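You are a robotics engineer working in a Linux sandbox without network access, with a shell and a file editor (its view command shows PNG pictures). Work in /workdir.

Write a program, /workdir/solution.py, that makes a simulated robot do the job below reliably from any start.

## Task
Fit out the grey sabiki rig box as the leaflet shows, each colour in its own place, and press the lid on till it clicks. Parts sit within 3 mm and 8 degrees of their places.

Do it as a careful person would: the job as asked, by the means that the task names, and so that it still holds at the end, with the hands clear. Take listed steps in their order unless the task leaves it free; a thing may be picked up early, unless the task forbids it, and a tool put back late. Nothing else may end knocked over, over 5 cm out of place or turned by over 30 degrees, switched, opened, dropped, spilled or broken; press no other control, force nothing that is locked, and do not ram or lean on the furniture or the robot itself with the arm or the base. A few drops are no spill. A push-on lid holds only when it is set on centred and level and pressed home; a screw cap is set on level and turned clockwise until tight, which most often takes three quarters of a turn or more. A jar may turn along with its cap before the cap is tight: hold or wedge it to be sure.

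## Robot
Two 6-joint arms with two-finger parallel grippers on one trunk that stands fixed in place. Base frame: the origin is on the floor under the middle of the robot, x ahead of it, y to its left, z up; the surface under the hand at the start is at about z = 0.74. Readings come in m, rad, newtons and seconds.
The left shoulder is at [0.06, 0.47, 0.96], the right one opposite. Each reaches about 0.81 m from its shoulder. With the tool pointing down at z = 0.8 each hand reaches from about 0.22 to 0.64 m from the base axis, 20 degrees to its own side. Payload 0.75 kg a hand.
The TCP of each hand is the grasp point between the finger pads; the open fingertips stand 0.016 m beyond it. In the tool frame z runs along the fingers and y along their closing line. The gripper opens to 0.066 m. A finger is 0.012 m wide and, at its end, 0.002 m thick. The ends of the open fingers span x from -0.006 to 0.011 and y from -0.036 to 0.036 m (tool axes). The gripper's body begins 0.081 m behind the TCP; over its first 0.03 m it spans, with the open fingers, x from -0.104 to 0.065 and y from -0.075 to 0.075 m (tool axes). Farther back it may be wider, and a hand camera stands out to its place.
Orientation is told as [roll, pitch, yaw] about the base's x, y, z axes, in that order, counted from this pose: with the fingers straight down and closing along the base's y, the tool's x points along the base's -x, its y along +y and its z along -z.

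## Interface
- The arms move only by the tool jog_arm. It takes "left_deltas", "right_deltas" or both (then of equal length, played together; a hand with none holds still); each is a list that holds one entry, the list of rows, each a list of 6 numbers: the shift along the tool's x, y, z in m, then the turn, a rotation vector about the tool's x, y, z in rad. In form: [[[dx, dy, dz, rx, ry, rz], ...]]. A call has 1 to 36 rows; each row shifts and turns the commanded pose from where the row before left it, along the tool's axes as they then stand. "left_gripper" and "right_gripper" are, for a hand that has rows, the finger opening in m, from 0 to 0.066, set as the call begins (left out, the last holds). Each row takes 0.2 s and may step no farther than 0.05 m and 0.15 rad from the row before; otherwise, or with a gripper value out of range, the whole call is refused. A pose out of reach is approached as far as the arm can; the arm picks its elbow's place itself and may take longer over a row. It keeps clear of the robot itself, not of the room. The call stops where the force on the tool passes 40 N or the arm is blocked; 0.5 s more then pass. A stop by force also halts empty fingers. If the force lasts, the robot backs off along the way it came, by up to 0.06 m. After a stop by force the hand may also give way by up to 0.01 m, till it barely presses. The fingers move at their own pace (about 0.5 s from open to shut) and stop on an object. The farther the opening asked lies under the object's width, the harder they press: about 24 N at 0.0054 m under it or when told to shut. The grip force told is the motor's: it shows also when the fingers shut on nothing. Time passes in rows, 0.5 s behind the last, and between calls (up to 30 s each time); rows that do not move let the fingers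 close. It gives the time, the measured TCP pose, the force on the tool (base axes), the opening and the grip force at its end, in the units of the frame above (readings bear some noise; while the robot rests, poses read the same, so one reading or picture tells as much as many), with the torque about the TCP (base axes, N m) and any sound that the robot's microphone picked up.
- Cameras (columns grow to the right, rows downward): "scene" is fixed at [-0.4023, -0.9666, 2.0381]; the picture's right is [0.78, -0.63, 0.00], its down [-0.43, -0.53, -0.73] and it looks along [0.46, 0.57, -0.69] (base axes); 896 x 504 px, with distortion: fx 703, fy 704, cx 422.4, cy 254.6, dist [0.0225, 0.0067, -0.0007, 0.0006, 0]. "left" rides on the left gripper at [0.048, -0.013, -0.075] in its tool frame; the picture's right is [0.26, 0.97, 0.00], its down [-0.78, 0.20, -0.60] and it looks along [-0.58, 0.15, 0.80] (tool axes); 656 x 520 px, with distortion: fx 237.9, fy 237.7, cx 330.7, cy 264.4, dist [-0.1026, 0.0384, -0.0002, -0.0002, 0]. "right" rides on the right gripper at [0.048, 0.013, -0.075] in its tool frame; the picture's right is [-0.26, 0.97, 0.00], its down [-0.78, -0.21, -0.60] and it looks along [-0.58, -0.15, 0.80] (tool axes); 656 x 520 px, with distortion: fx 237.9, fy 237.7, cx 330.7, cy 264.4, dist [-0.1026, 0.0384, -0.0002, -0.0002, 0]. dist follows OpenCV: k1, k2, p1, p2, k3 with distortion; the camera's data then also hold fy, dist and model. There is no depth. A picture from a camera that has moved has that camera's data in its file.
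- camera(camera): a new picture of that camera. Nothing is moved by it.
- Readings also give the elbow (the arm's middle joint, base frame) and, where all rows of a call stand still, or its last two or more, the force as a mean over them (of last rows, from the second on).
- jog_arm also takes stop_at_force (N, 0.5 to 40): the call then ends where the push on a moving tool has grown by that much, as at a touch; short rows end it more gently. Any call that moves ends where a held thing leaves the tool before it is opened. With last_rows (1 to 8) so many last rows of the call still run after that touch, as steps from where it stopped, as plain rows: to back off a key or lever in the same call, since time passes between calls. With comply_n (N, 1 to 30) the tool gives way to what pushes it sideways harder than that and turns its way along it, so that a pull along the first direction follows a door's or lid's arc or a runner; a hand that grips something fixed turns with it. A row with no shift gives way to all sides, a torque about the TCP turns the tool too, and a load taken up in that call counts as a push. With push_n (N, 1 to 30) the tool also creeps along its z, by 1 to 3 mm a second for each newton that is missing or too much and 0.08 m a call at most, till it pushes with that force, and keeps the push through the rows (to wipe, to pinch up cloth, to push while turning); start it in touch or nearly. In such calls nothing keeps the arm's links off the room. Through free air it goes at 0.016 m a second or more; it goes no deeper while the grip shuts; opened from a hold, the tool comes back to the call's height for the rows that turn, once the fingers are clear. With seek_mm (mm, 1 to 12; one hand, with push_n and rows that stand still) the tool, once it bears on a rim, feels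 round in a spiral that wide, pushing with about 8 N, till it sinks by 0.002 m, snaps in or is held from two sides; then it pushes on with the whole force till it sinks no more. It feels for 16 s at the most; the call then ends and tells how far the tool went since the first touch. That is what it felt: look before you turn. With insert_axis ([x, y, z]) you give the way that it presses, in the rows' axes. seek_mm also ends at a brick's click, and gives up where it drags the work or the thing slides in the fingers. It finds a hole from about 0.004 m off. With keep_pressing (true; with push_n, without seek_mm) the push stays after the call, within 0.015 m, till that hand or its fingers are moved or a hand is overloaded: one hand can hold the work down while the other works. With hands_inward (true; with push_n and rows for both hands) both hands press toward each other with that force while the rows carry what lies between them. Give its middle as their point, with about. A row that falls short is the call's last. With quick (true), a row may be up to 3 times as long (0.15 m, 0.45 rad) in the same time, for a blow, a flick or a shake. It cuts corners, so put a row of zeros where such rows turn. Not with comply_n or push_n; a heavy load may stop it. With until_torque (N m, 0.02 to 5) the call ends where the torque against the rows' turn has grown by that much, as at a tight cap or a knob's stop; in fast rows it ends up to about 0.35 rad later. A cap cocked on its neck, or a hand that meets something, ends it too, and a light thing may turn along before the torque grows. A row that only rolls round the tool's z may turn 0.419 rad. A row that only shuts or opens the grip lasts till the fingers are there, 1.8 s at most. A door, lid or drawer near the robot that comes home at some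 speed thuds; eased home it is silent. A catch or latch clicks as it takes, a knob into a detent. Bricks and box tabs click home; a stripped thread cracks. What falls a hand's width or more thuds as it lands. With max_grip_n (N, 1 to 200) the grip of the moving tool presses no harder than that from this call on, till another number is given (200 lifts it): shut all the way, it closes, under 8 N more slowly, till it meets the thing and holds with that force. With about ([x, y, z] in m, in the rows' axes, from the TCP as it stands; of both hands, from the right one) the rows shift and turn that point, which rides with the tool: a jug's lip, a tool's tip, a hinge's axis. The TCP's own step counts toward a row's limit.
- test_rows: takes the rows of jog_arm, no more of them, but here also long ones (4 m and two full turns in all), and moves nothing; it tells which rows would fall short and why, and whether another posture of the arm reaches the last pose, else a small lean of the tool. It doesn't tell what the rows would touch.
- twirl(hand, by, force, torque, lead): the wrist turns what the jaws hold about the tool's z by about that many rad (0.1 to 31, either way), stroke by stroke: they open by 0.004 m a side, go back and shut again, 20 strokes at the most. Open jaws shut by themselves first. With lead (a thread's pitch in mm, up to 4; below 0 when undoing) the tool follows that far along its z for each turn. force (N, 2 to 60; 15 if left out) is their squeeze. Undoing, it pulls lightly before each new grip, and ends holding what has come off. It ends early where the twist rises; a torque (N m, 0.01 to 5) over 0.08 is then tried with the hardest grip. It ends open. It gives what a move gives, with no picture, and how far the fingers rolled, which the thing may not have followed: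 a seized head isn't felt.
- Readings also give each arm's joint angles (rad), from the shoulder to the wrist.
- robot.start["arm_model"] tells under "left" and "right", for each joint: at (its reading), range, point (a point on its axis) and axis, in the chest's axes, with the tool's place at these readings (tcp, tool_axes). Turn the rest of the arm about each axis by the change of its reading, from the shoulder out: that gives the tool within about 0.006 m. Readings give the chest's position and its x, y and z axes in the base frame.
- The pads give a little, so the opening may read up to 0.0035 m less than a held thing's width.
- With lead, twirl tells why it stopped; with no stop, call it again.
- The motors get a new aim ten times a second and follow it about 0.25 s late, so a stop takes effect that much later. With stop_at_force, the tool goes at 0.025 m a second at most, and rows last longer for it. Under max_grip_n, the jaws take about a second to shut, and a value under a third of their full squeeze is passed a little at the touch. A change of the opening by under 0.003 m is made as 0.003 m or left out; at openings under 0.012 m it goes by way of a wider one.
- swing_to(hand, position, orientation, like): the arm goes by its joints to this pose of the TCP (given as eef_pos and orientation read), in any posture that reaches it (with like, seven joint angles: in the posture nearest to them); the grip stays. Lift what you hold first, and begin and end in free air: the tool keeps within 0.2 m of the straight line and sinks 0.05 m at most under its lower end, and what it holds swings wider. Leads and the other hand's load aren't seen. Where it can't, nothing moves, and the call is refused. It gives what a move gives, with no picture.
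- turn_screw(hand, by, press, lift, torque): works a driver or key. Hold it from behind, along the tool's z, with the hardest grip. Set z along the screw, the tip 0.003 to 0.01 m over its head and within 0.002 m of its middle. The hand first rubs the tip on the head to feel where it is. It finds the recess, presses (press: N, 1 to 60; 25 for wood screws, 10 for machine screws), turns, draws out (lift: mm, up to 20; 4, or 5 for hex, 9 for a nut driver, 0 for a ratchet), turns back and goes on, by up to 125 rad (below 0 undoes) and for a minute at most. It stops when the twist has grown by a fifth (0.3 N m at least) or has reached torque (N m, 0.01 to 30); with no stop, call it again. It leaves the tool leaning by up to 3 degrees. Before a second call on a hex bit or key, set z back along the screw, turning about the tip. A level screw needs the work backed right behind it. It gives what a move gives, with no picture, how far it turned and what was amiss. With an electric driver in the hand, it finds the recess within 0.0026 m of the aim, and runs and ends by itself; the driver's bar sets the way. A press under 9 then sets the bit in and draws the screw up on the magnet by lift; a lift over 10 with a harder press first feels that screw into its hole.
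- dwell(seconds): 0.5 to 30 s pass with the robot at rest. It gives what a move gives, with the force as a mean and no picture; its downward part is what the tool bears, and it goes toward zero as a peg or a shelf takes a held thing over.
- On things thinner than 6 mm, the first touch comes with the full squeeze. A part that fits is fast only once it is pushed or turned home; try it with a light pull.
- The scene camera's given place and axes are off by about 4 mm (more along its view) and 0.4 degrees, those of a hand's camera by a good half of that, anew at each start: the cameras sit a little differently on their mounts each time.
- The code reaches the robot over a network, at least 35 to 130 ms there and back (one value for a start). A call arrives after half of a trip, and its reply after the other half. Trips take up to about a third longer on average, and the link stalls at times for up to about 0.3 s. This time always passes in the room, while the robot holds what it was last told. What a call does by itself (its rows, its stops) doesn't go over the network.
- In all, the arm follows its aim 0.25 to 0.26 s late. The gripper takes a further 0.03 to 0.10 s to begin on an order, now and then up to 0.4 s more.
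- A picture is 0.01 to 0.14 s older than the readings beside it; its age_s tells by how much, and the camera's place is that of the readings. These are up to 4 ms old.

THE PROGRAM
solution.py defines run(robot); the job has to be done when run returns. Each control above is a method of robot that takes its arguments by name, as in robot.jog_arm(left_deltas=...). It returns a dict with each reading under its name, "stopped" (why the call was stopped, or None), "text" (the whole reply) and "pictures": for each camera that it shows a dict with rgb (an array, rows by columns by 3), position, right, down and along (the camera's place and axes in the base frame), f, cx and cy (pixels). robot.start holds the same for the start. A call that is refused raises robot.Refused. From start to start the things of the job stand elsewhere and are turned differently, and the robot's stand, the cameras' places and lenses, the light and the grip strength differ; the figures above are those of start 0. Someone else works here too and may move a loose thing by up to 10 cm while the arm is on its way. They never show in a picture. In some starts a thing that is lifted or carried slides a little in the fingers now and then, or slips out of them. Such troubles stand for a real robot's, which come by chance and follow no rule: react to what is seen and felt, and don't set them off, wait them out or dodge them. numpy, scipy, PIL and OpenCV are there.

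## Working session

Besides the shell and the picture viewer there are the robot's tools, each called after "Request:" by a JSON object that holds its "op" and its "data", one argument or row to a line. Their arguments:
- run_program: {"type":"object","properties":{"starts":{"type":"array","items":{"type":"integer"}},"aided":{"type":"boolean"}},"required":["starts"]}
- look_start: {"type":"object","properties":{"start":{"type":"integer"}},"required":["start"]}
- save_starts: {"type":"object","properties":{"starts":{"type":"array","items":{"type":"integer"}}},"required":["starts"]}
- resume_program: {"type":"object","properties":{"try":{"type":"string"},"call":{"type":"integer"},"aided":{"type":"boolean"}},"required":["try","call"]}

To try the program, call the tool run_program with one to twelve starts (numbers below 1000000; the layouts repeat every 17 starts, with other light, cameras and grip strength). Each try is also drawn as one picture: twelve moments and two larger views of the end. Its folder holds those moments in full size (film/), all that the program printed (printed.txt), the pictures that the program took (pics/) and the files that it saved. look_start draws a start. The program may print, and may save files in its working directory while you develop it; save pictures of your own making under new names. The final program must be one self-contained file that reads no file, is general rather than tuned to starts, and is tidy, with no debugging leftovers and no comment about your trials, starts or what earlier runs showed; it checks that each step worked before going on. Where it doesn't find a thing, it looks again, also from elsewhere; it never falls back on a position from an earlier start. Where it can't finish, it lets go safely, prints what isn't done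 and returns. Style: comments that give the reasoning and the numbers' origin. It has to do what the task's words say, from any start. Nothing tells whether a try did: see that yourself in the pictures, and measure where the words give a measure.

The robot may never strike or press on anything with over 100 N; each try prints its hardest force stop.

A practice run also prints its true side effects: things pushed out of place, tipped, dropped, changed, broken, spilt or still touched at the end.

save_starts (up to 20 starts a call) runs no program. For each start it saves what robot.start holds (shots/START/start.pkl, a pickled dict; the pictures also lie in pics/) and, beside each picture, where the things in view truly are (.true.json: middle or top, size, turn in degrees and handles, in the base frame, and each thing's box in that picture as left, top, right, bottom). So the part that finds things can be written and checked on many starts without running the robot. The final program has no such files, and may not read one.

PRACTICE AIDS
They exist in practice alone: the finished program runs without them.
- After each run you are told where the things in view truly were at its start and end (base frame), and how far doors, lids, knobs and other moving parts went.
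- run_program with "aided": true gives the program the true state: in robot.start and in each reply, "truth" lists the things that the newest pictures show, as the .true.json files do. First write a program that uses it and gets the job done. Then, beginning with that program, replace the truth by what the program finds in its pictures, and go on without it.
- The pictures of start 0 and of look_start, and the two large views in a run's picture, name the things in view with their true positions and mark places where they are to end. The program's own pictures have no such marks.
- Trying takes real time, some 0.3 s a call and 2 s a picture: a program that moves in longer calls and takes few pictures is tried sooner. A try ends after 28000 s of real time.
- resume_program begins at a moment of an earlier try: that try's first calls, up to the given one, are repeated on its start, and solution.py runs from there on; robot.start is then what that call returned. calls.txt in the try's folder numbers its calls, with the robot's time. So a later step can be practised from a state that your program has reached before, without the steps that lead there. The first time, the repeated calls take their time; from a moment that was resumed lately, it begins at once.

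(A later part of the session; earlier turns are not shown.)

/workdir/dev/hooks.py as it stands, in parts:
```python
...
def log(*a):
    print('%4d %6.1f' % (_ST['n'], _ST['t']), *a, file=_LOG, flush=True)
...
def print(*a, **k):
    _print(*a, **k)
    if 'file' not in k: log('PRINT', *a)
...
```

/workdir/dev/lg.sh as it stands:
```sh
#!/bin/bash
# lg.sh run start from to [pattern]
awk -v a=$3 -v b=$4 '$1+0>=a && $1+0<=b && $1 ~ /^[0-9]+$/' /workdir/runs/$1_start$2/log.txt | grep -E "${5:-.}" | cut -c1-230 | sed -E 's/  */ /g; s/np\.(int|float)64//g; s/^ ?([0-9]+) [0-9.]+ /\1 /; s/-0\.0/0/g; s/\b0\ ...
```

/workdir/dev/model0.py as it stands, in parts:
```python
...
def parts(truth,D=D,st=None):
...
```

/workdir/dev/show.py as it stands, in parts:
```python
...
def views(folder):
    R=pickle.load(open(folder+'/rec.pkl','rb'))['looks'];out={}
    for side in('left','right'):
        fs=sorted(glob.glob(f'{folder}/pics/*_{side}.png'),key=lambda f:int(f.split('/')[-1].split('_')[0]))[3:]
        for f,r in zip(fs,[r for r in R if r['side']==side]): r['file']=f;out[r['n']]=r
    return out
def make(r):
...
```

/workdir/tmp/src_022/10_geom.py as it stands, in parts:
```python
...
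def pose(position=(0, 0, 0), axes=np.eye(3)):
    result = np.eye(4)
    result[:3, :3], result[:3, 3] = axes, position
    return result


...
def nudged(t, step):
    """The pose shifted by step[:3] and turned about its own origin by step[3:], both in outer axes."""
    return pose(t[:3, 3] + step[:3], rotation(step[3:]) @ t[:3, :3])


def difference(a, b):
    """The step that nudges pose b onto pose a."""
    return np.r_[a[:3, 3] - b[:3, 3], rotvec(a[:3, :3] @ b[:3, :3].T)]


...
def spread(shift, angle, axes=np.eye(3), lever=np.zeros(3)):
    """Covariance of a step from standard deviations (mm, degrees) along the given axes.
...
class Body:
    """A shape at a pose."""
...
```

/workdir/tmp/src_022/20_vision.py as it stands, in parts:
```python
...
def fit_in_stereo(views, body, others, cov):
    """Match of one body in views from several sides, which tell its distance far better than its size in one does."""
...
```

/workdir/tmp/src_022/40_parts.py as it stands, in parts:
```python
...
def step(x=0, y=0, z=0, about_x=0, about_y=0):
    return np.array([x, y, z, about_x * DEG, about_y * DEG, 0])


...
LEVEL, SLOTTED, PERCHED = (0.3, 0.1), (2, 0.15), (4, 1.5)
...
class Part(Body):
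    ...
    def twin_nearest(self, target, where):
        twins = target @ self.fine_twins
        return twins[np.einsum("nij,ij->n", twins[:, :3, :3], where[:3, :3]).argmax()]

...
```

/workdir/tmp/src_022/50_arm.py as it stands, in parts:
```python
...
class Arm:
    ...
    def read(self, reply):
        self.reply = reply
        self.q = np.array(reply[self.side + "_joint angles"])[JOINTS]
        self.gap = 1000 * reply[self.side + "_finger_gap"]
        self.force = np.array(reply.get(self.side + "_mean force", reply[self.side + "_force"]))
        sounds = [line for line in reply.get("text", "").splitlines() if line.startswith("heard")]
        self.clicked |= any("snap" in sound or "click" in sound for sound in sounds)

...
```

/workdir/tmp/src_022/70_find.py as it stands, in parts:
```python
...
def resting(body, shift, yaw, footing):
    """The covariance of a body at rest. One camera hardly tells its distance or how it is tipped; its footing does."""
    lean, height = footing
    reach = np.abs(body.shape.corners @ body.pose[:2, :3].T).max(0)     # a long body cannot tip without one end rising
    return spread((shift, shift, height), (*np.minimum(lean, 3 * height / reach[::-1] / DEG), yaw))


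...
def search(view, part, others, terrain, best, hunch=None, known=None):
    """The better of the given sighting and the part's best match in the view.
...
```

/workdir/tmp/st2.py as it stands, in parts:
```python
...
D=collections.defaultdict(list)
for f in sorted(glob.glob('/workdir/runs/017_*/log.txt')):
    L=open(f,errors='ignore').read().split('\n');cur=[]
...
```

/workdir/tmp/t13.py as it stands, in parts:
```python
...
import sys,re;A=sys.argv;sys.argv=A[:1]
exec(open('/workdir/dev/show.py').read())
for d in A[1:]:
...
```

```bash
cd /workdir && ./dev/lg.sh 022 167 221 231 | cut -c1-190; python3 dev/show.py 022 167 230,285,446,448 2 200,120,520,360 plain 2>&1 | tail -1
```

```text
221 look r score 0.53 news (0.7 0.2 0.2 | 0.2 -0.1 -0.1) off (3.1 0 -1.1 | -0.2 -0.1 -0.5)
221 see short divider True 0.82/16 moved (-0.2 0.1 0 | 0.6 0.1 0.4) at [-140.3 -65.1 17. ] (2, 0.15)
221 berth (array([-31.5, -71. , 21. ]), np.True_)
222 land r at [-33.1 -70.4 78.1] off (-1.1 0 -4.7 | -0.3 0.5 -0.1) lag [5 17 -7 -3 11 8] sag [2 6 5 -10 3 10] F [-3.2, -3.9, 0.1] gap 2.0
222 travel r [-32. -70. 83.] z [0.13 -0. -0.99] q [0.85 0.81 1.07 -0.1 1.16 -2.2 ]
223 look r score 0.68 news (0.6 0.3 -0.2 | 0 -0.1 0.3) off (-0.5 0.3 -4.8 | -0.3 0.4 0.2)
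223 load 0.17 0.83/27 from grip (0.3 -0.2 0 | 0.4 1.0 -0.1) at [-30.3 -70.1 56.1]
224 move r at [-30.8 -70.1 59. ] off (1.1 0.4 0.7 | 0.2 -0.3 -0.1) lag [4 9 -3 -7 2 10] sag [2 10 3 -9 4 9] F [-0.1, 0.4, 1.2] gap 2.0
224 passes (1.5 0.6 15.5 | 0 0 0) True part off (2.7 1.0 16.2 | 0.2 -0.3 -0.1)
225 move r at [-34.6 -71.8 49.4] off (0.8 -0.8 -0.4 | 0.1 0 -0.2) lag [-3 10 -1 -4 4 7] sag [2 10 3 -9 4 9] F [1.6, 0.4, 0.4] gap 2.0
225 passes (-2.0 0 7.0 | 0 0 0) True part off (-1.2 -0.7 6.6 | 0.1 0 -0.2)
226 move r at [-32.5 -70.6 48.3] off (2.9 0.4 5.9 | 0.4 -0.6 0) lag [-3 1 -6 -8 8 5] sag [2 10 3 -9 4 9] F [-0.2, -1.4, 10.2] gap 2.0
227 move r at [-31.5 -70.4 47.5] off (3.9 0.6 7.6 | 0.4 -0.4 -0.1) lag [-5 3 -16 -4 18 2] sag [2 10 3 -9 4 9] F [-1.1, -2.3, 13.5] gap 2.0
227 passes (-2.0 0 -0.5 | 0 0 0) True part off (2.0 0.8 4.6 | 0.4 -0.4 -0.1)
227 GO_IN short divider True height 0 final
228 fingers r 17.0 -> 17.0 N 0.1 {}
229 move r at [-34.1 -71.5 72.5] off (0.1 0.1 3.7 | 0.4 -0.4 0) lag [2 36 19 -12 -7 14] sag [2 10 3 -9 4 9] F [0.8, 0.8, -3.1] gap 17.0
230 look r score 0.67 news (0 -0.2 -0.2 | 0.1 0 0.1) off (0.2 -0.1 3.6 | 0.5 -0.4 0.1)
230 confirm short divider 0.83/75 0.84/82 0.75/84 0.66/97 0.81/83 moved (-1.5 0.9 0 | 0.2 -2.9 0.7) (2, 0.15)
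230 == FIT short divider True (-1.5 0.9 0 | 0.2 -2.9 0.7)
230 pick snap carton ('right', 0, 28.4, 0)
231 land r at [-141.8 -92.6 91.5] off (-2.4 0.6 -0.2 | 0 0.2 -0.2) lag [3 9 -1 -8 8 12] sag [2 10 3 -9 4 9] F [-0.5, -0.4, 0.5] gap 42.2
231 travel r [-139. -93. 92.] z [0. -0. -1.] q [0.95 0.55 1.49 0. 1.09 -0.65]
```

View /workdir/tmp/a.png

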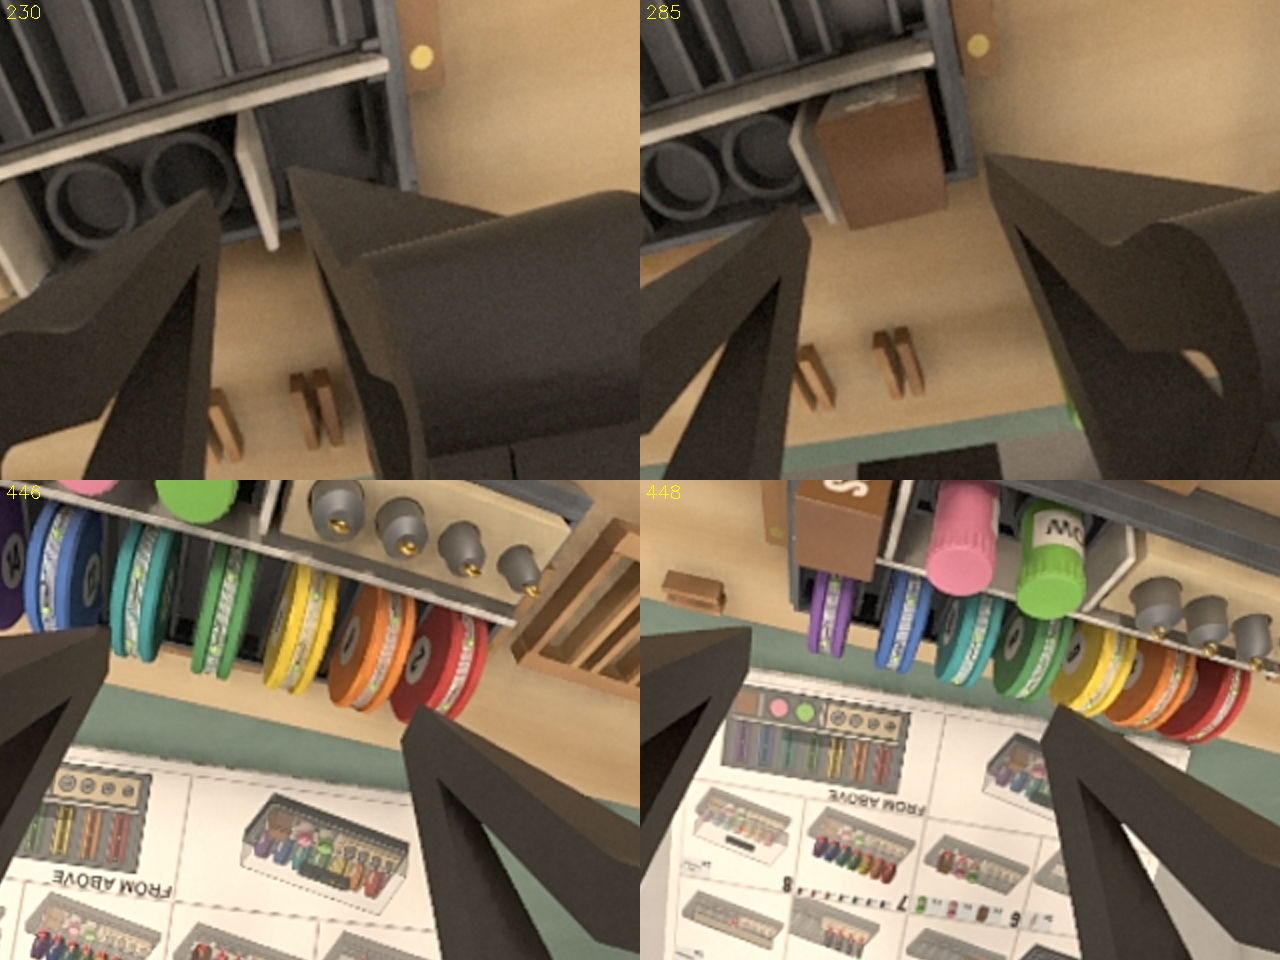

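```bash
cd /workdir && ls runs/022_start167 | head; cat dev/lib.py | head -70; cat > tmp/t22.py <<'E'
import re,glob,collections,numpy as np
D=collections.defaultdict(list)
for f in glob.glob('runs/01[5-7]_*/log.txt')+glob.glob('runs/02[02]_*/log.txt'):
    F=h=None
    for l in open(f):
        m=re.search(r' F \[(.*?)\]',l)
        if m: F=float(m.group(1).split(',')[2])
        m=re.search(r'passes .*part off \((\S+) (\S+) (\S+)',l)
        if m: h=float(m.group(3))
        m=re.search(r'GO_IN (.*?) True .* final',l)
        if m: D[re.sub(r'^(\d+ mm|pink|green|red|blue|teal|orange|yellow|purple) ','',m.group(1))].append((h,F,f[5:17].replace('_start',':')))
for k,v in D.items():
    v.sort(reverse=True);a=np.array([x[0] for x in v]);print(k,len(v),'pct50/90 %.1f %.1f'%tuple(np.percentile(a,[50,90])),' '.join('%.1f/%.0fN(%s)'%x for x in v[:7]))
E
python3 tmp/t22.py
```

```text
calls.txt
film
film.png
log.txt
pics
printed.txt
rec.pkl
solution.py
import os
os.environ['OMP_NUM_THREADS']='1';os.environ['OPENBLAS_NUM_THREADS']='1'
import sys,pickle,json,glob,time
for f in sorted(glob.glob('/workdir/src/*.py')): exec(compile(open(f).read(),f,'exec'))
np.set_printoptions(suppress=True,linewidth=200,precision=2)
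def draw(view,edges,sc=2,g=0.7,im=None,col=(0,255,0)):
    if im is None: im=(cv2.resize(view.rgb[:,:,::-1]/255,None,fx=sc,fy=sc,interpolation=cv2.INTER_CUBIC).clip(0,1)**g*255).astype(np.uint8)
    for u in view.pixels(edges.points): 
        x,y=np.round((u+.5)*sc-.5).astype(int);im[max(y,0):y+min(sc,2),max(x,0):x+min(sc,2)]=col
    return im
def truth(st):
    seen={}
    for c in ['scene','right','left']:
        for t in json.load(open(f'/workdir/shots/{st}/pics/000_{c}.true.json'))['things']: seen[(t['name'],tuple(t['centre']))]=t
    return list(seen.values())
def origin(st):
    st%=17;return np.array([480+50*(st==15),10-50*(st==0)+50*(st in(1,8,10,15)),758.])
def start(st): return pickle.load(open(f'/workdir/shots/{st}/start.pkl','rb'))
def sheet(ims,cols,out='/workdir/tmp/a.png'):
    h=max(i.shape[0] for i in ims);w=max(i.shape[1] for i in ims)
    ims=[cv2.copyMakeBorder(i,0,h-i.shape[0],0,w-i.shape[1],0) for i in ims]
    while len(ims)%cols: ims.append(np.zeros_like(ims[0]))
    cv2.imwrite(out,np.vstack([np.hstack(ims[i:i+cols]) for i in range(0,len(ims),cols)]))
def offline(run,st,n=-1):
    """A bench in the recorded state of a look, with ideal calibration."""
    class R: pass
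    r=R();r.start=start(st%17);b=Bench(r);rec=pickle.load(open(f'/workdir/runs/{run}_start{st}/rec.pkl','rb'))['looks']
    rec=rec[n] if n<0 else [x for x in rec if x['n']<=n][-1]
    for a in b.arms: a.calibration=Calibration(a.links,pose(origin(st)),a.q)
    b.fixtures+=[Body(EASEL,T) for T in rec['easel']];b.ground=Terrain(b.fixtures)
    for p,(_,T) in zip(b.parts,rec['parts']): p.pose=T
    return bTraceback (most recent call last):
  File "/workdir/tmp/t22.py", line 7, in <module>
    if m: F=float(m.group(1).split(',')[2])
                  ~~~~~~~~~~~~~~~~~~~~~^^^
IndexError: list index out of range
```

```bash
cd /workdir && sed -i "s/float(m.group(1).split(',')\[2\])/float(m.group(1).replace(',',' ').split()[2])/" tmp/t22.py && python3 tmp/t22.py; cat dev/show.py | head -40; sed -n 60,100p dev/hooks.py
```

```text
sinker rack 48 pct50/90 1.1 2.4 4.7/-0N(016:114) 3.3/1N(016:119) 3.2/9N(017:152) 2.8/10N(022:169) 2.7/9N(017:148) 2.3/2N(016:113) 2.0/9N(020:155)
sinker 189 pct50/90 0.4 1.1 3.1/4N(022:170) 2.7/5N(016:114) 2.1/6N(017:139) 2.1/1N(016:113) 1.6/7N(016:135) 1.5/7N(022:165) 1.5/2N(016:115)
long divider 82 pct50/90 0.9 3.4 4.5/4N(017:152) 4.5/-3N(015:15/) 4.3/15N(017:144) 4.0/-3N(015:15/) 3.6/3N(015:105) 3.6/-2N(015:117) 3.6/-2N(015:110)
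short divider 97 pct50/90 0.5 3.0 8.4/1N(016:123) 5.3/-2N(016:113) 5.1/-1N(016:122) 4.6/14N(022:167) 4.4/2N(016:134) 4.1/2N(016:112) 3.7/2N(016:115)
snap carton 48 pct50/90 -0.2 0.7 4.1/5N(016:114) 3.9/8N(017:148) 1.6/1N(017:136) 1.1/8N(022:166) 0.8/1N(022:165) 0.7/1N(020:154) 0.7/1N(017:137)
bead tube 92 pct50/90 -0.0 1.3 2.1/2N(020:162) 1.7/4N(016:112) 1.6/9N(022:174) 1.6/4N(016:135) 1.6/2N(020:153) 1.4/6N(022:160) 1.3/9N(016:119)
winder 333 pct50/90 0.0 0.9 4.6/9N(016:113) 4.4/11N(017:141) 3.3/9N(016:133) 3.3/8N(022:166) 2.7/6N(016:135) 2.5/5N(017:150) 2.4/4N(020:157)
lid 42 pct50/90 0.4 1.1 1.9/3N(022:168) 1.4/9N(017:148) 1.4/4N(017:143) 1.2/2N(020:162) 1.1/3N(022:166) 1.0/3N(020:163) 1.0/3N(022:169)
# show.py run start n[,n..] [scale] [crop]: pictures with the believed edges
exec(open('/workdir/dev/lib.py').read())
def load_view(folder,rec):
    fs=sorted(glob.glob(f'{folder}/pics/*_{rec["side"]}.png'));R=rec
    return fs
def views(folder):
    R=pickle.load(open(folder+'/rec.pkl','rb'))['looks'];out={}
    for side in('left','right'):
        fs=sorted(glob.glob(f'{folder}/pics/*_{side}.png'),key=lambda f:int(f.split('/')[-1].split('_')[0]))[3:]
        for f,r in zip(fs,[r for r in R if r['side']==side]): r['file']=f;out[r['n']]=r
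    return out
def make(r):
    j=json.load(open(r['file'][:-3]+'json'));j['rgb']=cv2.imread(r['file'])[:,:,::-1];v=View(j);v.pose=r['pose']
    parts=[p for g in leaflet_steps() for p in g]
    for p,(n,T) in zip(parts,r['parts']): p.pose=T
    v.load=None
    if r['load']:
        c=[p for p in parts if p.name==r['load']];held=r['tool']@r['in_hand']
        v.load=c[r.get('which') or 0] if len(c)>1 else c[0];v.load.pose=held
    v.fingers=[Body(sh,r['tool']@pose(s*r['gap']/2*Y)) for s,sh in FINGERS.items()];v.hand=v.fingers
    v.parts=parts;v.fix=[Body(kit_shape())]+[Body(EASEL,T) for T in r['easel']];v.rec=r
    return v
if __name__=='__main__' and len(sys.argv)>3:
    V=views(f'/workdir/runs/{sys.argv[1]}_start{sys.argv[2]}');sc=float(sys.argv[4]) if len(sys.argv)>4 else 1
    crop=list(map(int,sys.argv[5].split(','))) if len(sys.argv)>5 else [0,0,656,520];ims=[];plain=len(sys.argv)>6
    for n in map(int,sys.argv[3].split(',')):
        v=make(V[n]);P=[p for p in v.parts if p.pose is not None]
        im=(cv2.resize(v.rgb[:,:,::-1]/255,None,fx=sc,fy=sc,interpolation=cv2.INTER_CUBIC).clip(0,1)**.75*255).astype(np.uint8)
        for bodies,others,col in(() if plain else((v.fix[:1],P,(0,255,0)),(P,v.fix,(255,0,255)))):
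            for u in v.pixels(Edges(v,bodies,others,3000,shun=v.fingers).points): x,y=np.round((u+.5)*sc-.5).astype(int);im[y:y+1+(sc>2.5),x:x+1+(sc>2.5)]=col
        im=im[int(crop[1]*sc):int(crop[3]*sc),int(crop[0]*sc):int(crop[2]*sc)].copy();cv2.putText(im,str(n),(5,18),0,.6,(0,255,255),1);ims.append(im)
    sheet(ims,max(1,min(len(ims),int(1500//ims[0].shape[1]))))
_fb = fit_body; _FB = []
def fit_body(*a, **k):
    m = _fb(*a, **k); _FB.append('%.2f/%d' % (m.score, m.count)); return m
_see = Bench.see
def _see2(b, v, p, *c, **k):
    P = p.pose; _FB.clear(); r = _see(b, v, p, *c, **k)
    log('   see', p.name, r, *_FB, 'moved', _fmt(difference(p.pose, P)), 'at', p.pose[:3, 3].round(1), p.footing)
    if hasattr(v, 'rec'): v.rec['parts'] = [(p.name, p.pose) for p in b.parts]
    return r
Bench.see = _see2
_sl = Bench.see_load
def _sl2(b, arm, v, m):
    L = arm.load; P = L.seat; _FB.clear(); r = _sl(b, arm, v, m)
    log('   load', m, *_FB, 'SLIPPED' if L.seat is not P else '', 'from grip', _fmt(difference(L.pose, L.gripped)), 'at', (arm.tool @ L.pose)[:3, 3].round(1)); v.rec['in_hand'] = L.pose
    return r
Bench.see_load = _sl2
_fs = fit_in_stereo
def fit_in_stereo(*a, **k):
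    m = _fs(*a, **k); _FB.append('S%.2f' % m.score); return m
_cf = confirm
def confirm(b, p, v):
    P = p.pose; _FB.clear(); _cf(b, p, v)
    log('   confirm', p.name, *_FB[:30], 'moved', p.pose is not None and _fmt(difference(p.pose, P)), p.footing)
    v.rec['parts'] = [(p.name, p.pose) for p in b.parts]
_rv = review
def review(b, c):
    _FB.clear(); _rv(b, c); log('   review', *_FB)
_wrap(Bench, 'fit_mount', lambda r, b, arm: log('mount', arm.side, arm.mount[:3, 3]))
_wrap(Bench, 'sort_winders', lambda r, b, v, w: log('winders', ''.join(p.name[0] for p in sorted([p for p in b.parts if 'winder' in p.name], key=lambda p: p.pose[1, 3])) == 'ybrpgot', [(p.name[:3], int(p.pose[1, 3])) for p in b.parts if 'winder' in p.name]))
_wrap(Route, 'pick', lambda r, s, *a: log(' pick', s.part.name, r and (r[0].side, int(r[1]), float(s.part.widths[r[1]]), s.short)))
_wrap(Route, 'berth_for', lambda r, s, *a: log(' berth', r and (r[0].pose[:3, 3].round(1), r[1])))
_wrap(Setting, 'passes', lambda r, s, o, *a, **k: log('   passes', _fmt(o), r, 'part off', _fmt(difference(s.arm.tool @ s.load.pose, s.target))))
def _pp(T): return 'None' if T is None else '%s z%s x%s' % (T[:3, 3].round(1), T[:3, 2].round(2), T[:3, 0].round(2))
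_wrap(Bench, 'examine', lambda r, b, p, h, s=(), views=None: log('   examine', p.name, '%.2f/%.2f' % (r.edges, r.score), _pp(r.pose), r.footing, 'hunch', _pp(h.pose)))
_wrap(None, 'search', lambda r, v, p, o, t, b, h=None, known=None: r is not b and log('   search' + ' again' * bool(h), p.name, '%.2f' % r.score, _pp(r.pose), r.footing))
_ta = tell_apart
def tell_apart(v, p, o, w, f):
    _FB.clear(); r = _ta(v, p, o, w, f)
    if len(_FB) > 1 and sys._getframe(1).f_code.co_name != 'search': log('   apart', p.name, *_FB, 'label %.2f' % label_vote(v, p, r.pose), 'turned %.0f' % p.error(r.pose, w)[1])
    return r
_wrap(Arm, 'bear_down', lambda r, s, f: log('    bear', f, s.tool[:3, 3].round(1), 'z', s.tool[:3, 2], 'F', s.force, 'M', s.reply.get(s.side + '_moment'), 'lag', (1e3 * (s.q - s.links.joints(s.aim))).round().astype(int)))
```

```bash
cd /workdir && cat > tmp/t23.py <<'E'
import sys;ARGS=sys.argv[1:];sys.argv=['x']
exec(open('/workdir/dev/show.py').read())
import collections
D=collections.defaultdict(list)
for f in sorted(glob.glob('runs/017_*')+glob.glob('runs/02[02]_*')):
    ns=[int(l.split()[0]) for l in open(f+'/log.txt') if ' review ' in l]
    if not ns: continue
    V=views(f);ks=[k for k in sorted(V) if k<=ns[0]][-3:];vs=[make(V[k]) for k in ks];v=vs[-1]
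    for i,p in enumerate(v.parts[:-1]):
        if p.pose is None: continue
        others=v.fix+[q for q in v.parts if q is not p and q.pose is not None]
        seat=p.twin_nearest(p.place if p.host is None else p.pose,p.pose)
        b=Body(p.shape,seat);m0=fit_in_stereo(vs,b,others,resting(b,1,2,SLOTTED))
        ms=[fit_in_stereo(vs,Body(p.shape,nudged(seat,s)),others,spread(2,6)) for s in (step(z=3),step(z=3,about_y=10),step(z=3,about_y=-10))]
        m=max(ms,key=lambda m:m.score);d=difference(m.pose,p.twin_nearest(seat,m.pose))
        tilt=np.degrees(np.arccos(np.clip(m.pose[2,:3]@p.twin_nearest(seat,m.pose)[2,:3],-1,1)))
        D[i].append((d[2],tilt,m0.score,m.score,m0.count,f[5:].replace('_start',':')))
pickle.dump(D,open('tmp/t23.pkl','wb'))
for i,r in D.items():
    a=np.array([x[:5] for x in r]);r.sort(key=lambda x:-x[0])
    print(v.parts[i].name,len(r),'dz %.1f±%.1f'%(a[:,0].mean(),a[:,0].std()),'tilt90 %.0f'%np.percentile(a[:,1],90),'gain %.2f max %.2f'%(np.median(a[:,3]-a[:,2]),(a[:,3]-a[:,2]).max()),'|',' '.join('%.1f/%.0f°/%.2f>%.2f/%d(%s)'%x for x in r[:3]))
E
time python3 tmp/t23.py
```

```text
sinker rack 33 dz -0.3±0.3 tilt90 2 gain 0.00 max 0.01 | 0.4/2°/0.73>0.73/721(017:152) 0.1/2°/0.80>0.80/710(022:165) 0.1/1°/0.78>0.78/766(022:166)
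16 mm sinker 33 dz 0.0±0.7 tilt90 4 gain 0.00 max 0.02 | 2.8/4°/0.67>0.58/157(022:169) 2.4/3°/0.70>0.62/157(020:158) 0.5/2°/0.62>0.63/150(022:166)
14 mm sinker 33 dz 0.4±1.0 tilt90 5 gain -0.00 max 0.03 | 3.8/6°/0.64>0.61/121(022:165) 2.5/6°/0.63>0.52/125(020:156) 2.4/4°/0.67>0.58/128(022:169)
12 mm sinker 33 dz 0.5±1.1 tilt90 8 gain 0.01 max 0.06 | 4.3/8°/0.50>0.51/84(017:136) 4.0/4°/0.59>0.57/115(022:168) 1.2/5°/0.54>0.55/122(017:146)
10 mm sinker 33 dz 0.4±1.2 tilt90 17 gain 0.05 max 0.13 | 5.8/3°/0.55>0.64/62(022:170) 3.1/4°/0.45>0.51/95(017:146) 2.1/13°/0.53>0.55/63(017:136)
long divider 33 dz -0.1±0.4 tilt90 13 gain 0.04 max 0.17 | 1.2/12°/0.79>0.92/795(017:152) 0.6/14°/0.74>0.91/837(017:150) 0.6/13°/0.79>0.92/830(020:157)
short divider 33 dz -0.3±0.1 tilt90 2 gain 0.01 max 0.05 | -0.1/2°/0.90>0.90/183(022:165) -0.1/1°/0.85>0.85/188(022:166) -0.1/2°/0.85>0.86/184(017:152)
short divider 33 dz -0.1±0.5 tilt90 3 gain 0.01 max 0.29 | 2.7/13°/0.62>0.91/127(022:167) 0.3/4°/0.86>0.88/112(017:136) 0.1/3°/0.86>0.86/115(022:170)
snap carton 33 dz -0.4±0.2 tilt90 1 gain 0.01 max 0.06 | 0.2/15°/0.31>0.37/241(017:148) 0.0/1°/0.61>0.62/283(017:137) -0.2/0°/0.62>0.62/259(017:150)
pink bead tube 33 dz 0.3±0.2 tilt90 2 gain 0.01 max 0.04 | 0.9/1°/0.67>0.71/260(017:152) 0.7/1°/0.69>0.72/257(020:162) 0.7/1°/0.65>0.67/247(017:150)
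green bead tube 33 dz 0.1±0.2 tilt90 4 gain 0.01 max 0.02 | 0.6/2°/0.65>0.67/267(017:152) 0.5/2°/0.63>0.64/266(022:169) 0.5/2°/0.66>0.67/275(022:165)
purple winder 33 dz -0.5±0.4 tilt90 2 gain 0.01 max 0.02 | 0.7/4°/0.69>0.59/618(022:160) 0.0/1°/0.72>0.72/756(022:170) -0.1/0°/0.75>0.74/713(020:153)
blue winder 33 dz -0.4±0.2 tilt90 1 gain 0.01 max 0.02 | 0.2/1°/0.72>0.56/714(022:173) 0.0/1°/0.71>0.71/706(022:168) -0.0/1°/0.68>0.69/692(022:166)
teal winder 33 dz -0.5±0.3 tilt90 1 gain 0.00 max 0.01 | -0.1/0°/0.76>0.76/695(020:162) -0.1/1°/0.70>0.71/675(022:166) -0.1/1°/0.76>0.77/714(022:170)
green winder 33 dz -0.4±0.2 tilt90 1 gain 0.01 max 0.02 | -0.0/0°/0.76>0.76/674(022:168) -0.0/0°/0.75>0.76/641(022:166) -0.1/0°/0.72>0.73/580(017:152)
yellow winder 33 dz -0.2±0.2 tilt90 1 gain 0.00 max 0.02 | 0.2/0°/0.64>0.65/547(017:152) 0.2/0°/0.63>0.64/579(022:166) 0.2/0°/0.69>0.69/602(022:168)
orange winder 33 dz -0.2±0.3 tilt90 2 gain 0.01 max 0.10 | 0.3/3°/0.65>0.65/616(017:152) 0.3/2°/0.71>0.71/627(022:168) 0.2/2°/0.69>0.70/707(017:137)
red winder 33 dz -0.4±0.3 tilt90 1 gain 0.01 max 0.02 | 0.1/1°/0.75>0.75/639(017:144) 0.1/0°/0.77>0.76/599(020:156) 0.1/1°/0.80>0.79/594(020:158)
real	4m51.127s
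user	4m49.539s
sys	0m1.472s
```

```bash
cd /workdir && wc -l src/*.py && cat src/85_work.py
```

```text
   196 src/10_geom.py
   275 src/20_vision.py
    62 src/30_kit.py
   286 src/40_parts.py
   320 src/50_arm.py
   236 src/60_plan.py
   279 src/70_find.py
   288 src/80_bench.py
   389 src/85_work.py
  2331 total
# ------------------------------------------------------------------ taking

def in_place(part):
    if part.pose is None or part.host is not None and part.host.pose is None:
        return False
    return np.less(part.error(part.pose, part.place), part.tolerance).all()


def clear_of(terrain, tool, opening, height):
    """The tool's pose raised till the fingers stand this high over all that is near them."""
    return raised(tool, max(height - terrain.room(tool[None], finger_points(opening, 0), 5)[0], 0))


def poking_pose(bench, point, *but):
    """The arm and the tool's pose that set the shut fingertips on a point, leaning no more than the reach asks."""
    tools = products(spins(Z, 24), np.array([turn(lean * DEG * Y) for lean in range(-50, 51, 5)])) @ pose(axes=TOOL_DOWN)
    lower_edge = np.where(tools[:, 2, :1] > 0, (-1.2, 0, 15.7), (8.8, 0, 15.7))
    tools[:, :3, 3] = point - np.einsum("nij,nj->ni", tools[:, :3, :3], lower_edge)
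    costs = np.array([rate(arm, bench.terrain(*but), pose(8 * Z) @ tools, 0)[0] + 0.15 * (arm is not bench.working)
                      for arm in bench.arms])
    if not np.isfinite(costs.min()):
        raise Setback("it is out of reach")
    side, number = np.unravel_index(costs.argmin(), costs.shape)
    return bench.arms[side], tools[number]


def dislodge(bench, part):
    """Rake the top of a part that cannot be gripped with the shut fingertips, another way each time."""
    points, terrain = carry(part.pose, part.shape.points), bench.terrain(part)
    top = points[points[:, 2] > points[:, 2].max() - 10]
    righting = unit(-part.pose[:3, 2] * [1, 1, 0] - 0.1 * X)
    ways = [rotation(angle * DEG * Z) @ righting for angle in (0, 180, 90, -90, 45, -45, 135, -135)]
    # First come the ways in which it neither meets something nor falls off an edge, and the one that would right it.
    ways.sort(key=lambda way: abs(terrain.room(pose(25 * way)[None], points, 1)[0]) > 3)
    try:
        for way in np.roll(ways, -count_near(part.mirages, part.pose), 0):
            start, end = (top.mean(0) + far * way for far in (((top - top.mean(0)) @ way).min() - 14, 16))
            start[2] = end[2] = max(top[:, 2].min(), terrain.under(np.linspace(start, end, 20), 10).max() + 4)
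            if start[2] < top[:, 2].max() - 3:
                arm, tool = poking_pose(bench, start, part)
                bench.travel(arm, raised(tool, 25), 0)
                bench.check(arm, arm.land(tool, then=line(tool, pose(end - start) @ tool, 2.5), stop_at_force=25))
                bench.check(arm, arm.shift(raised(arm.tool, 35)))
                return
    finally:
        part.lose(mirage=True)


def approach(bench, part):
    """Bring open fingers above a grip on the part. Returns the route, the arm and the grip's number."""
    choice, vouched = None, False
    for _ in range(6):
        if part.pose is None and not bench.find(part):
            raise Setback("it is nowhere to be seen")
        route = Route(part, bench.arms, bench.terrain(part))
        choice = route.pick(bench.working, choice)
        if choice is None:
            dislodge(bench, part)
            raise Setback("the fingers have no room around it")
        arm, grip = choice
        for height in (28, 5):
            planned = part.pose
            goal = planned @ part.grips[grip]
            part.tried = arm, goal
            opening = rate(arm, route.terrain, goal[None], part.widths[grip], route.short)[1][0]
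            if not opening:
                break
            above = clear_of(bench.terrain(), goal, opening, height)
            if height > 10:
                bench.travel(arm, above, opening)
            else:
                bench.check(arm, arm.land(above, opening=opening))
            view = bench.look(arm)
            if not bench.see(view, part, (0, 1.5, 2, part.footing), (0, 6, 10, part.footing)) and not vouched:
                # It has been moved, or it just hardly shows in the hand's shadow: views from around it tell which.
                vouched = bench.find(part, view) and np.less(part.error(part.pose, planned), (2, 3)).all()
                break
            if part.ambiguous:
                bench.reconsider(view, part)
            read_label(view, part)
            part.pose = part.twin_nearest(part.pose, planned)       # so that the grip keeps its number
            distance, angle = part.error(part.pose, planned)
            if distance > height / 2 or angle > height:
                break
            # Wide open fingers need no second look from close by.
            if height < 10 or opening - part.widths[grip] > 9 and distance < 2 and angle < 3:
                return route, arm, grip
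    raise Setback("it is never where it was last seen")


def take(bench, part):
    """Shut the fingers on the part and find out how it sits in them. Returns the route and the arm."""
    route, arm, grip = approach(bench, part)
    goal, width, opening = part.pose @ part.grips[grip], part.widths[grip], arm.gap
    above = clear_of(bench.terrain(), goal, opening, 5)
    bench.check(arm, arm.land(above, then=line(above, goal, 3.5)))
    if arm.miss(goal, TIPS)[1] > 4.5 + route.short / 2:
        bench.check(arm, arm.shift(raised(above, 10)))
        part.ambiguous = True
        raise Setback("a finger came down on something")
    arm.set_fingers(0, max_grip_n=part.squeeze)
    gap = arm.gap
    if not max(width - 4.5, 0.6) < gap < width + 2.5:
        arm.set_fingers(opening)
        bench.check(arm, arm.shift(raised(above, 10)))
        part.lose(mirage=gap < 0.6)
        raise Setback(f"the fingers shut to {gap:.1f} mm on {width:.1f} mm")

    # Between sides that differ by 2 mm, as the carton's do, the opening decides better than any picture.
    for alike in part.look_alikes(part.pose):
        other = width + 2 * (np.abs(goal[:3, 1] @ alike[:3, :3]) - np.abs(goal[:3, 1] @ part.pose[:3, :3])) @ part.half
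        if part.axis is None and abs(other - gap) < abs(width - gap) - 1:
            part.pose, width = alike, other
    planned = inverse(part.pose) @ goal

    # The pads centre the part and square it up; along them it stays as the picture shows it.
    bench.see(bench.look(arm), part, (0, 1, 3, (max(part.footing[0], 1), part.footing[1])))
    slid = inverse(arm.tool) @ part.pose @ planned @ pose(PAD)
    in_plane = pose(slid[:3, 3] * [1, 0, 1], rotation(rotvec(slid) * Y))
    arm.load = Load(part, in_plane @ pose(-PAD) @ inverse(planned), width, gap)
    return route, arm


# ------------------------------------------------------------------ placing

# Where the camera says a part is lined up and yet it sits on a rim, these shifts (mm) are tried in turn.
GROPING = [step()] * 3 + [step(*(1.3 * level(angle))[:2]) for angle in (0, 180, 90, 270)]


class Slid(Exception):
    """The part has moved so far in the fingers that the plan has to be made anew."""


class Setting:
    """Sets the part that an arm holds into a berth."""

    # How much better a slip has to match: more than chance can gain, or less once the part has failed to go in.
    UNLIKELY, LIKELY = 0.17, 0.08
    ASTRAY = 4.5        # mm; more than any berth's play, so the part has caught on a rim and tips in the fingers

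    def __init__(self, bench, arm, route, berth, final):
        self.bench, self.arm, self.route, self.berth = bench, arm, route, berth
        self.load, self.part, self.planned = arm.load, arm.load.part, arm.load.pose
        self.host = self.part.host if final else None
        self.final, self.spare = final, self.part.spare if final else route.short
        self.seat = inverse(self.host.pose) @ berth.pose if self.host else berth.pose

    @property
    def target(self):
        """The berth's pose; a round part keeps the spin that it has."""
        target = self.host.pose @ self.seat if self.host else self.seat
        return self.part.twin_nearest(target, self.arm.tool @ self.load.pose)

    def tool_at(self, offset):
        return nudged(self.target, offset) @ inverse(self.load.pose)

    def miss(self, offset):
        """How far the part's underside is from a step of the way: sideways, and in height."""
        corners = self.part.half * np.array(list(itertools.product((-1, 1), repeat=3)))
        underside = corners[np.argsort(corners @ self.target[2, :3])[:4]]
        return self.arm.miss(self.tool_at(offset), carry(self.load.pose, underside))

    def look(self, margin):
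        view = self.bench.look(self.arm)
        self.bench.see_load(self.arm, view, margin)
        if self.host:
            self.bench.see(view, self.host, (0, 0.5, 0.5, LEVEL))
        distance, angle = self.part.error(self.load.pose, self.planned)
        if distance > 6 or angle > 6:
            raise Slid

    def hover(self):
        """Arrive high enough that neither the arm's error nor a slip on the way makes the part touch."""
        tool = nudged(self.berth.pose, self.berth.way[0] + step(z=13)) @ inverse(self.load.pose)
        room = self.route.terrain.room(tool[None], self.arm.load_points(), 5)[0]
        self.bench.travel(self.arm, raised(tool, max(8 - room, 0)))
        self.look(self.UNLIKELY)

    def line_up(self, margin):
        """Rehearse the way down to just above the rim, so that the arm's sag there is known."""
        entry = self.berth.way[0]
        for _ in range(2):
            self.bench.check(self.arm, self.arm.land(self.tool_at(entry)))
            self.look(margin)
            sideways, height = self.miss(entry)
            if sideways < 1.5 and abs(height) < 2:
                break

    def passes(self, offset):
        """Whether the part has got down to a step of the way, if need be after a light rub on what it met."""
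        ceiling = self.berth.ceiling(offset[2]) - offset[2]
        sideways, height = self.miss(offset)
        if height > ceiling and sideways < self.ASTRAY and not self.bench.clicked(self.part):
            touching = offset + step(z=height - 2)
            ring = [self.tool_at(touching + step(*(1.6 * level(angle))[:2])) for angle in range(0, 405, 45)]
            down = line(self.tool_at(touching), self.tool_at(offset + step(z=-2.5)), 2)
            self.bench.check(self.arm, self.arm.follow(ring + down, sinking=True))
            sideways, height = self.miss(offset)
        return height <= ceiling and (sideways < self.ASTRAY or not self.berth.rims) or self.bench.clicked(self.part)

    def go_in(self, aside):
        arm = self.arm
        way = [offset + aside for offset in self.berth.way]
        tools = [self.tool_at(offset) for offset in way]
        for number in range(1, len(way)):
            path = line(tools[number - 1], tools[number], 1.3 if way[number][2] > min(self.berth.rims, default=0) - 9 else 2.5)
            if self.berth.wag and way[number][2] > 5:
                path = line(tools[number - 1], tools[number], 0.7)
                wags = self.berth.wag * DEG * np.sin(np.arange(len(path))[::-1] * np.pi / 2)
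                path = [tool @ turn(wag * Z) for tool, wag in zip(path, wags)]
            self.bench.check(arm, arm.land(tools[0], then=path) if number == 1 else arm.follow(path, sinking=True))
            if not self.passes(way[number]):
                self.bench.check(arm, arm.shift(tools[0], pace=4))
                return False
        return True

    def let_go(self):
        arm, part, bench = self.arm, self.part, self.bench
        opening = rate(arm, self.route.terrain, self.tool_at(step())[None], self.load.width, self.spare)[1][0]
        opening = max(opening, opening_for(self.load.width, 1.5))
        part.pose, part.footing = self.target, SLOTTED if self.berth.depth else LEVEL
        arm.set_fingers(opening)
        arm.load = None
        bench.check(arm, arm.shift(clear_of(bench.terrain(), arm.tool, opening, 15), pace=4))
        if self.final and not bench.clicked(part):
            confirm(bench, part, bench.look(arm))

    def carry_out(self):
        """Returns whether the part went in."""
        self.hover()
        for number, aside in enumerate(GROPING):
            if number or self.berth.wag:
                self.line_up(self.LIKELY if number else self.UNLIKELY)
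            if self.go_in(aside):
                self.let_go()
                return True
        return False


def inspect(bench, part, suspects=()):
    """Look at a part in its berth from three sides. It counts as there unless it is seen to be otherwise."""
    seat = part.pose
    found = bench.examine(part, Sighting(seat, SLOTTED), suspects)
    if found.edges < part.least_score + 0.05:
        if not bench.find(part):
            part.pose, part.footing = seat, SLOTTED
    elif part.error(found.pose, seat)[1] > 45 or found.footing == PERCHED and found.pose[2, 3] > seat[2, 3] - 1:
        part.pose, part.footing = found.pose, found.footing


def confirm(bench, part, view):
    """See that a part sits where it was felt to go and not on a rim."""
    read_label(view, part)
    expected, others = part.pose, bench.around(part)
    guesses = [(0, 1, 1.5, SLOTTED)] + [(height, 1.5, 3, PERCHED) for height in (6, 12, 18)] + [(0, 5, 10, PERCHED)]
    seated, *perched = (fit_at_rest(view, part, raised(expected, height), others, *doubts) for height, *doubts in guesses)
    part.pose = seated.pose
    if not in_place(part) or seated.score < max(0.4, max(match.score for match in perched) - 0.08):
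        part.pose = expected
        inspect(bench, part, [match.pose for match in perched])


def put_aside(bench, arm):
    """Lay the load on the bare board just as it is held."""
    part, terrain = arm.load.part, bench.terrain()
    points = np.vstack([arm.load_points(), finger_points(opening_for(arm.load.width, 7), 0), BODY_POINTS])
    tools = np.array([pose(spot_at - (arm.tool @ arm.load.pose)[:3, 3] + 100 * Z) @ arm.tool for spot_at, _ in terrain.free_spots()])
    tools[:, 2, 3] += 2 - terrain.room(tools, points, 5)
    tool = tools[(posture_cost(arm, tools).clip(0, 99) + tools[:, 2, 3] / 10).argmin()]
    bench.travel(arm, tool)
    arm.set_fingers(opening_for(arm.load.width, 7))
    part.pose, arm.load = arm.tool @ arm.load.pose, None
    bench.check(arm, arm.shift(raised(arm.tool, 50)))
    part.lose()


def empty_hands(bench):
    for arm in bench.arms:
        if arm.load:
            put_aside(bench, arm)


def put(bench, arm, route):
    """Set the load in its place, or where it can be taken with a better grip."""
    for _ in range(5):
        choice = route.berth_for(arm)
        if choice is None:
            break
        try:
            if Setting(bench, arm, route, *choice).carry_out():
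                return
            route.rule_out(choice[0])
        except Slid:
            continue
    raise Setback("it does not go in as it is held")


def fit(bench, part):
    """Bring a part to its place. Returns whether it is seen to be there."""
    setbacks = 0
    for _ in range(9):
        if in_place(part) or bench.clicked(part) or setbacks > 4:
            break
        lost_at = part.last
        try:
            empty_hands(bench)
            route, arm = take(bench, part)
            put(bench, arm, route)
        except (Setback, bench.robot.Refused) as setback:
            print(f"{part.name}: {setback}")
            part.grudges += [part.tried] if part.tried else []
            setbacks += 1 + (part.pose is None and part.last is lost_at)      # a vain search of the whole table counts double
    return in_place(part) or bench.clicked(part)


# ------------------------------------------------------------------ the job

def press_home(bench, lid, y):
    """Press on the lid's handle, harder and harder till it clicks. Returns whether the lid is felt to be seated."""
    arm, touching = poking_pose(bench, carry(lid.place, (0, y, lid.half[2])))
    bench.travel(arm, raised(touching, 15), 0)
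    bench.look(arm)
    bench.check(arm, arm.land(raised(touching, -2)))
    seated = True
    # The robot stops a push at 40 N, but only a moment later: the last step gets to about 45 N.
    for force in (10, 15, 20, 25, 30, 34, 37, 50):
        if bench.clicked(lid) or arm.bear_down(force):
            break
        # A seated lid's handle is felt up to 2 mm high; one with a side on the lip, 5 mm.
        sideways, height = arm.miss(touching, TIPS)
        seated = force > 10 or height < 3.5
        if sideways > 12 or not seated:
            break
    bench.check(arm, arm.shift(raised(touching, 25), pace=4))
    return seated


def review(bench, contents):
    """Look over the box from three sides, since a later part may have dragged an earlier one up."""
    views = list(filter(None, (bench.look_at((-35, y), 125) for y in (75, 0, -75))))
    for part in contents:
        if views and in_place(part):
            match = fit_in_stereo(views, part, bench.around(part), resting(part, 1, 2, SLOTTED))
            if match.count > 60 and match.score < 0.43:
                inspect(bench, part, [raised(part.pose, height) for height in (5, 10)])


def do_job(bench):
    """Returns the names of what is not done."""
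    bench.get_ready()
    bench.survey()
    *contents, lid = bench.parts
    for _ in range(4):
        for group in bench.steps[:-1]:
            # Within a step the order is free, and a part that is hemmed in may have room once the others are in.
            failed = [part for part in group if not fit(bench, part)]
            if not all(fit(bench, part) for part in failed):
                return [part.name for part in bench.parts if not in_place(part)]
        review(bench, contents)
        if not all(map(in_place, contents)):
            continue
        for arm in bench.arms:
            arm.clicked = False
        if fit(bench, lid):
            # In the middle, and if need be toward each end.
            seated = all(bench.clicked(lid) or press_home(bench, lid, y) for y in (0, 25, -25))
            if bench.clicked(lid):
                return []
            if seated:      # it may hold without having been heard, and would then lift the box
                return ["the lid's click"]
            take(bench, lid)
        empty_hands(bench)      # off with the lid, for another look at what is under it
    return [part.name for part in bench.parts if not in_place(part)]


def run(robot):
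    bench = Bench(robot)
    try:
        undone = do_job(bench)
        print("Not done: " + ", ".join(undone) if undone else "The box is fitted out and shut.")
    except (Setback, robot.Refused) as setback:
        print(f"Not done: {setback}")
    for _ in range(3):
        try:
            empty_hands(bench)
            bench.park()
            return
        except (Setback, robot.Refused) as setback:
            print(f"The hands are not clear yet: {setback}")
```

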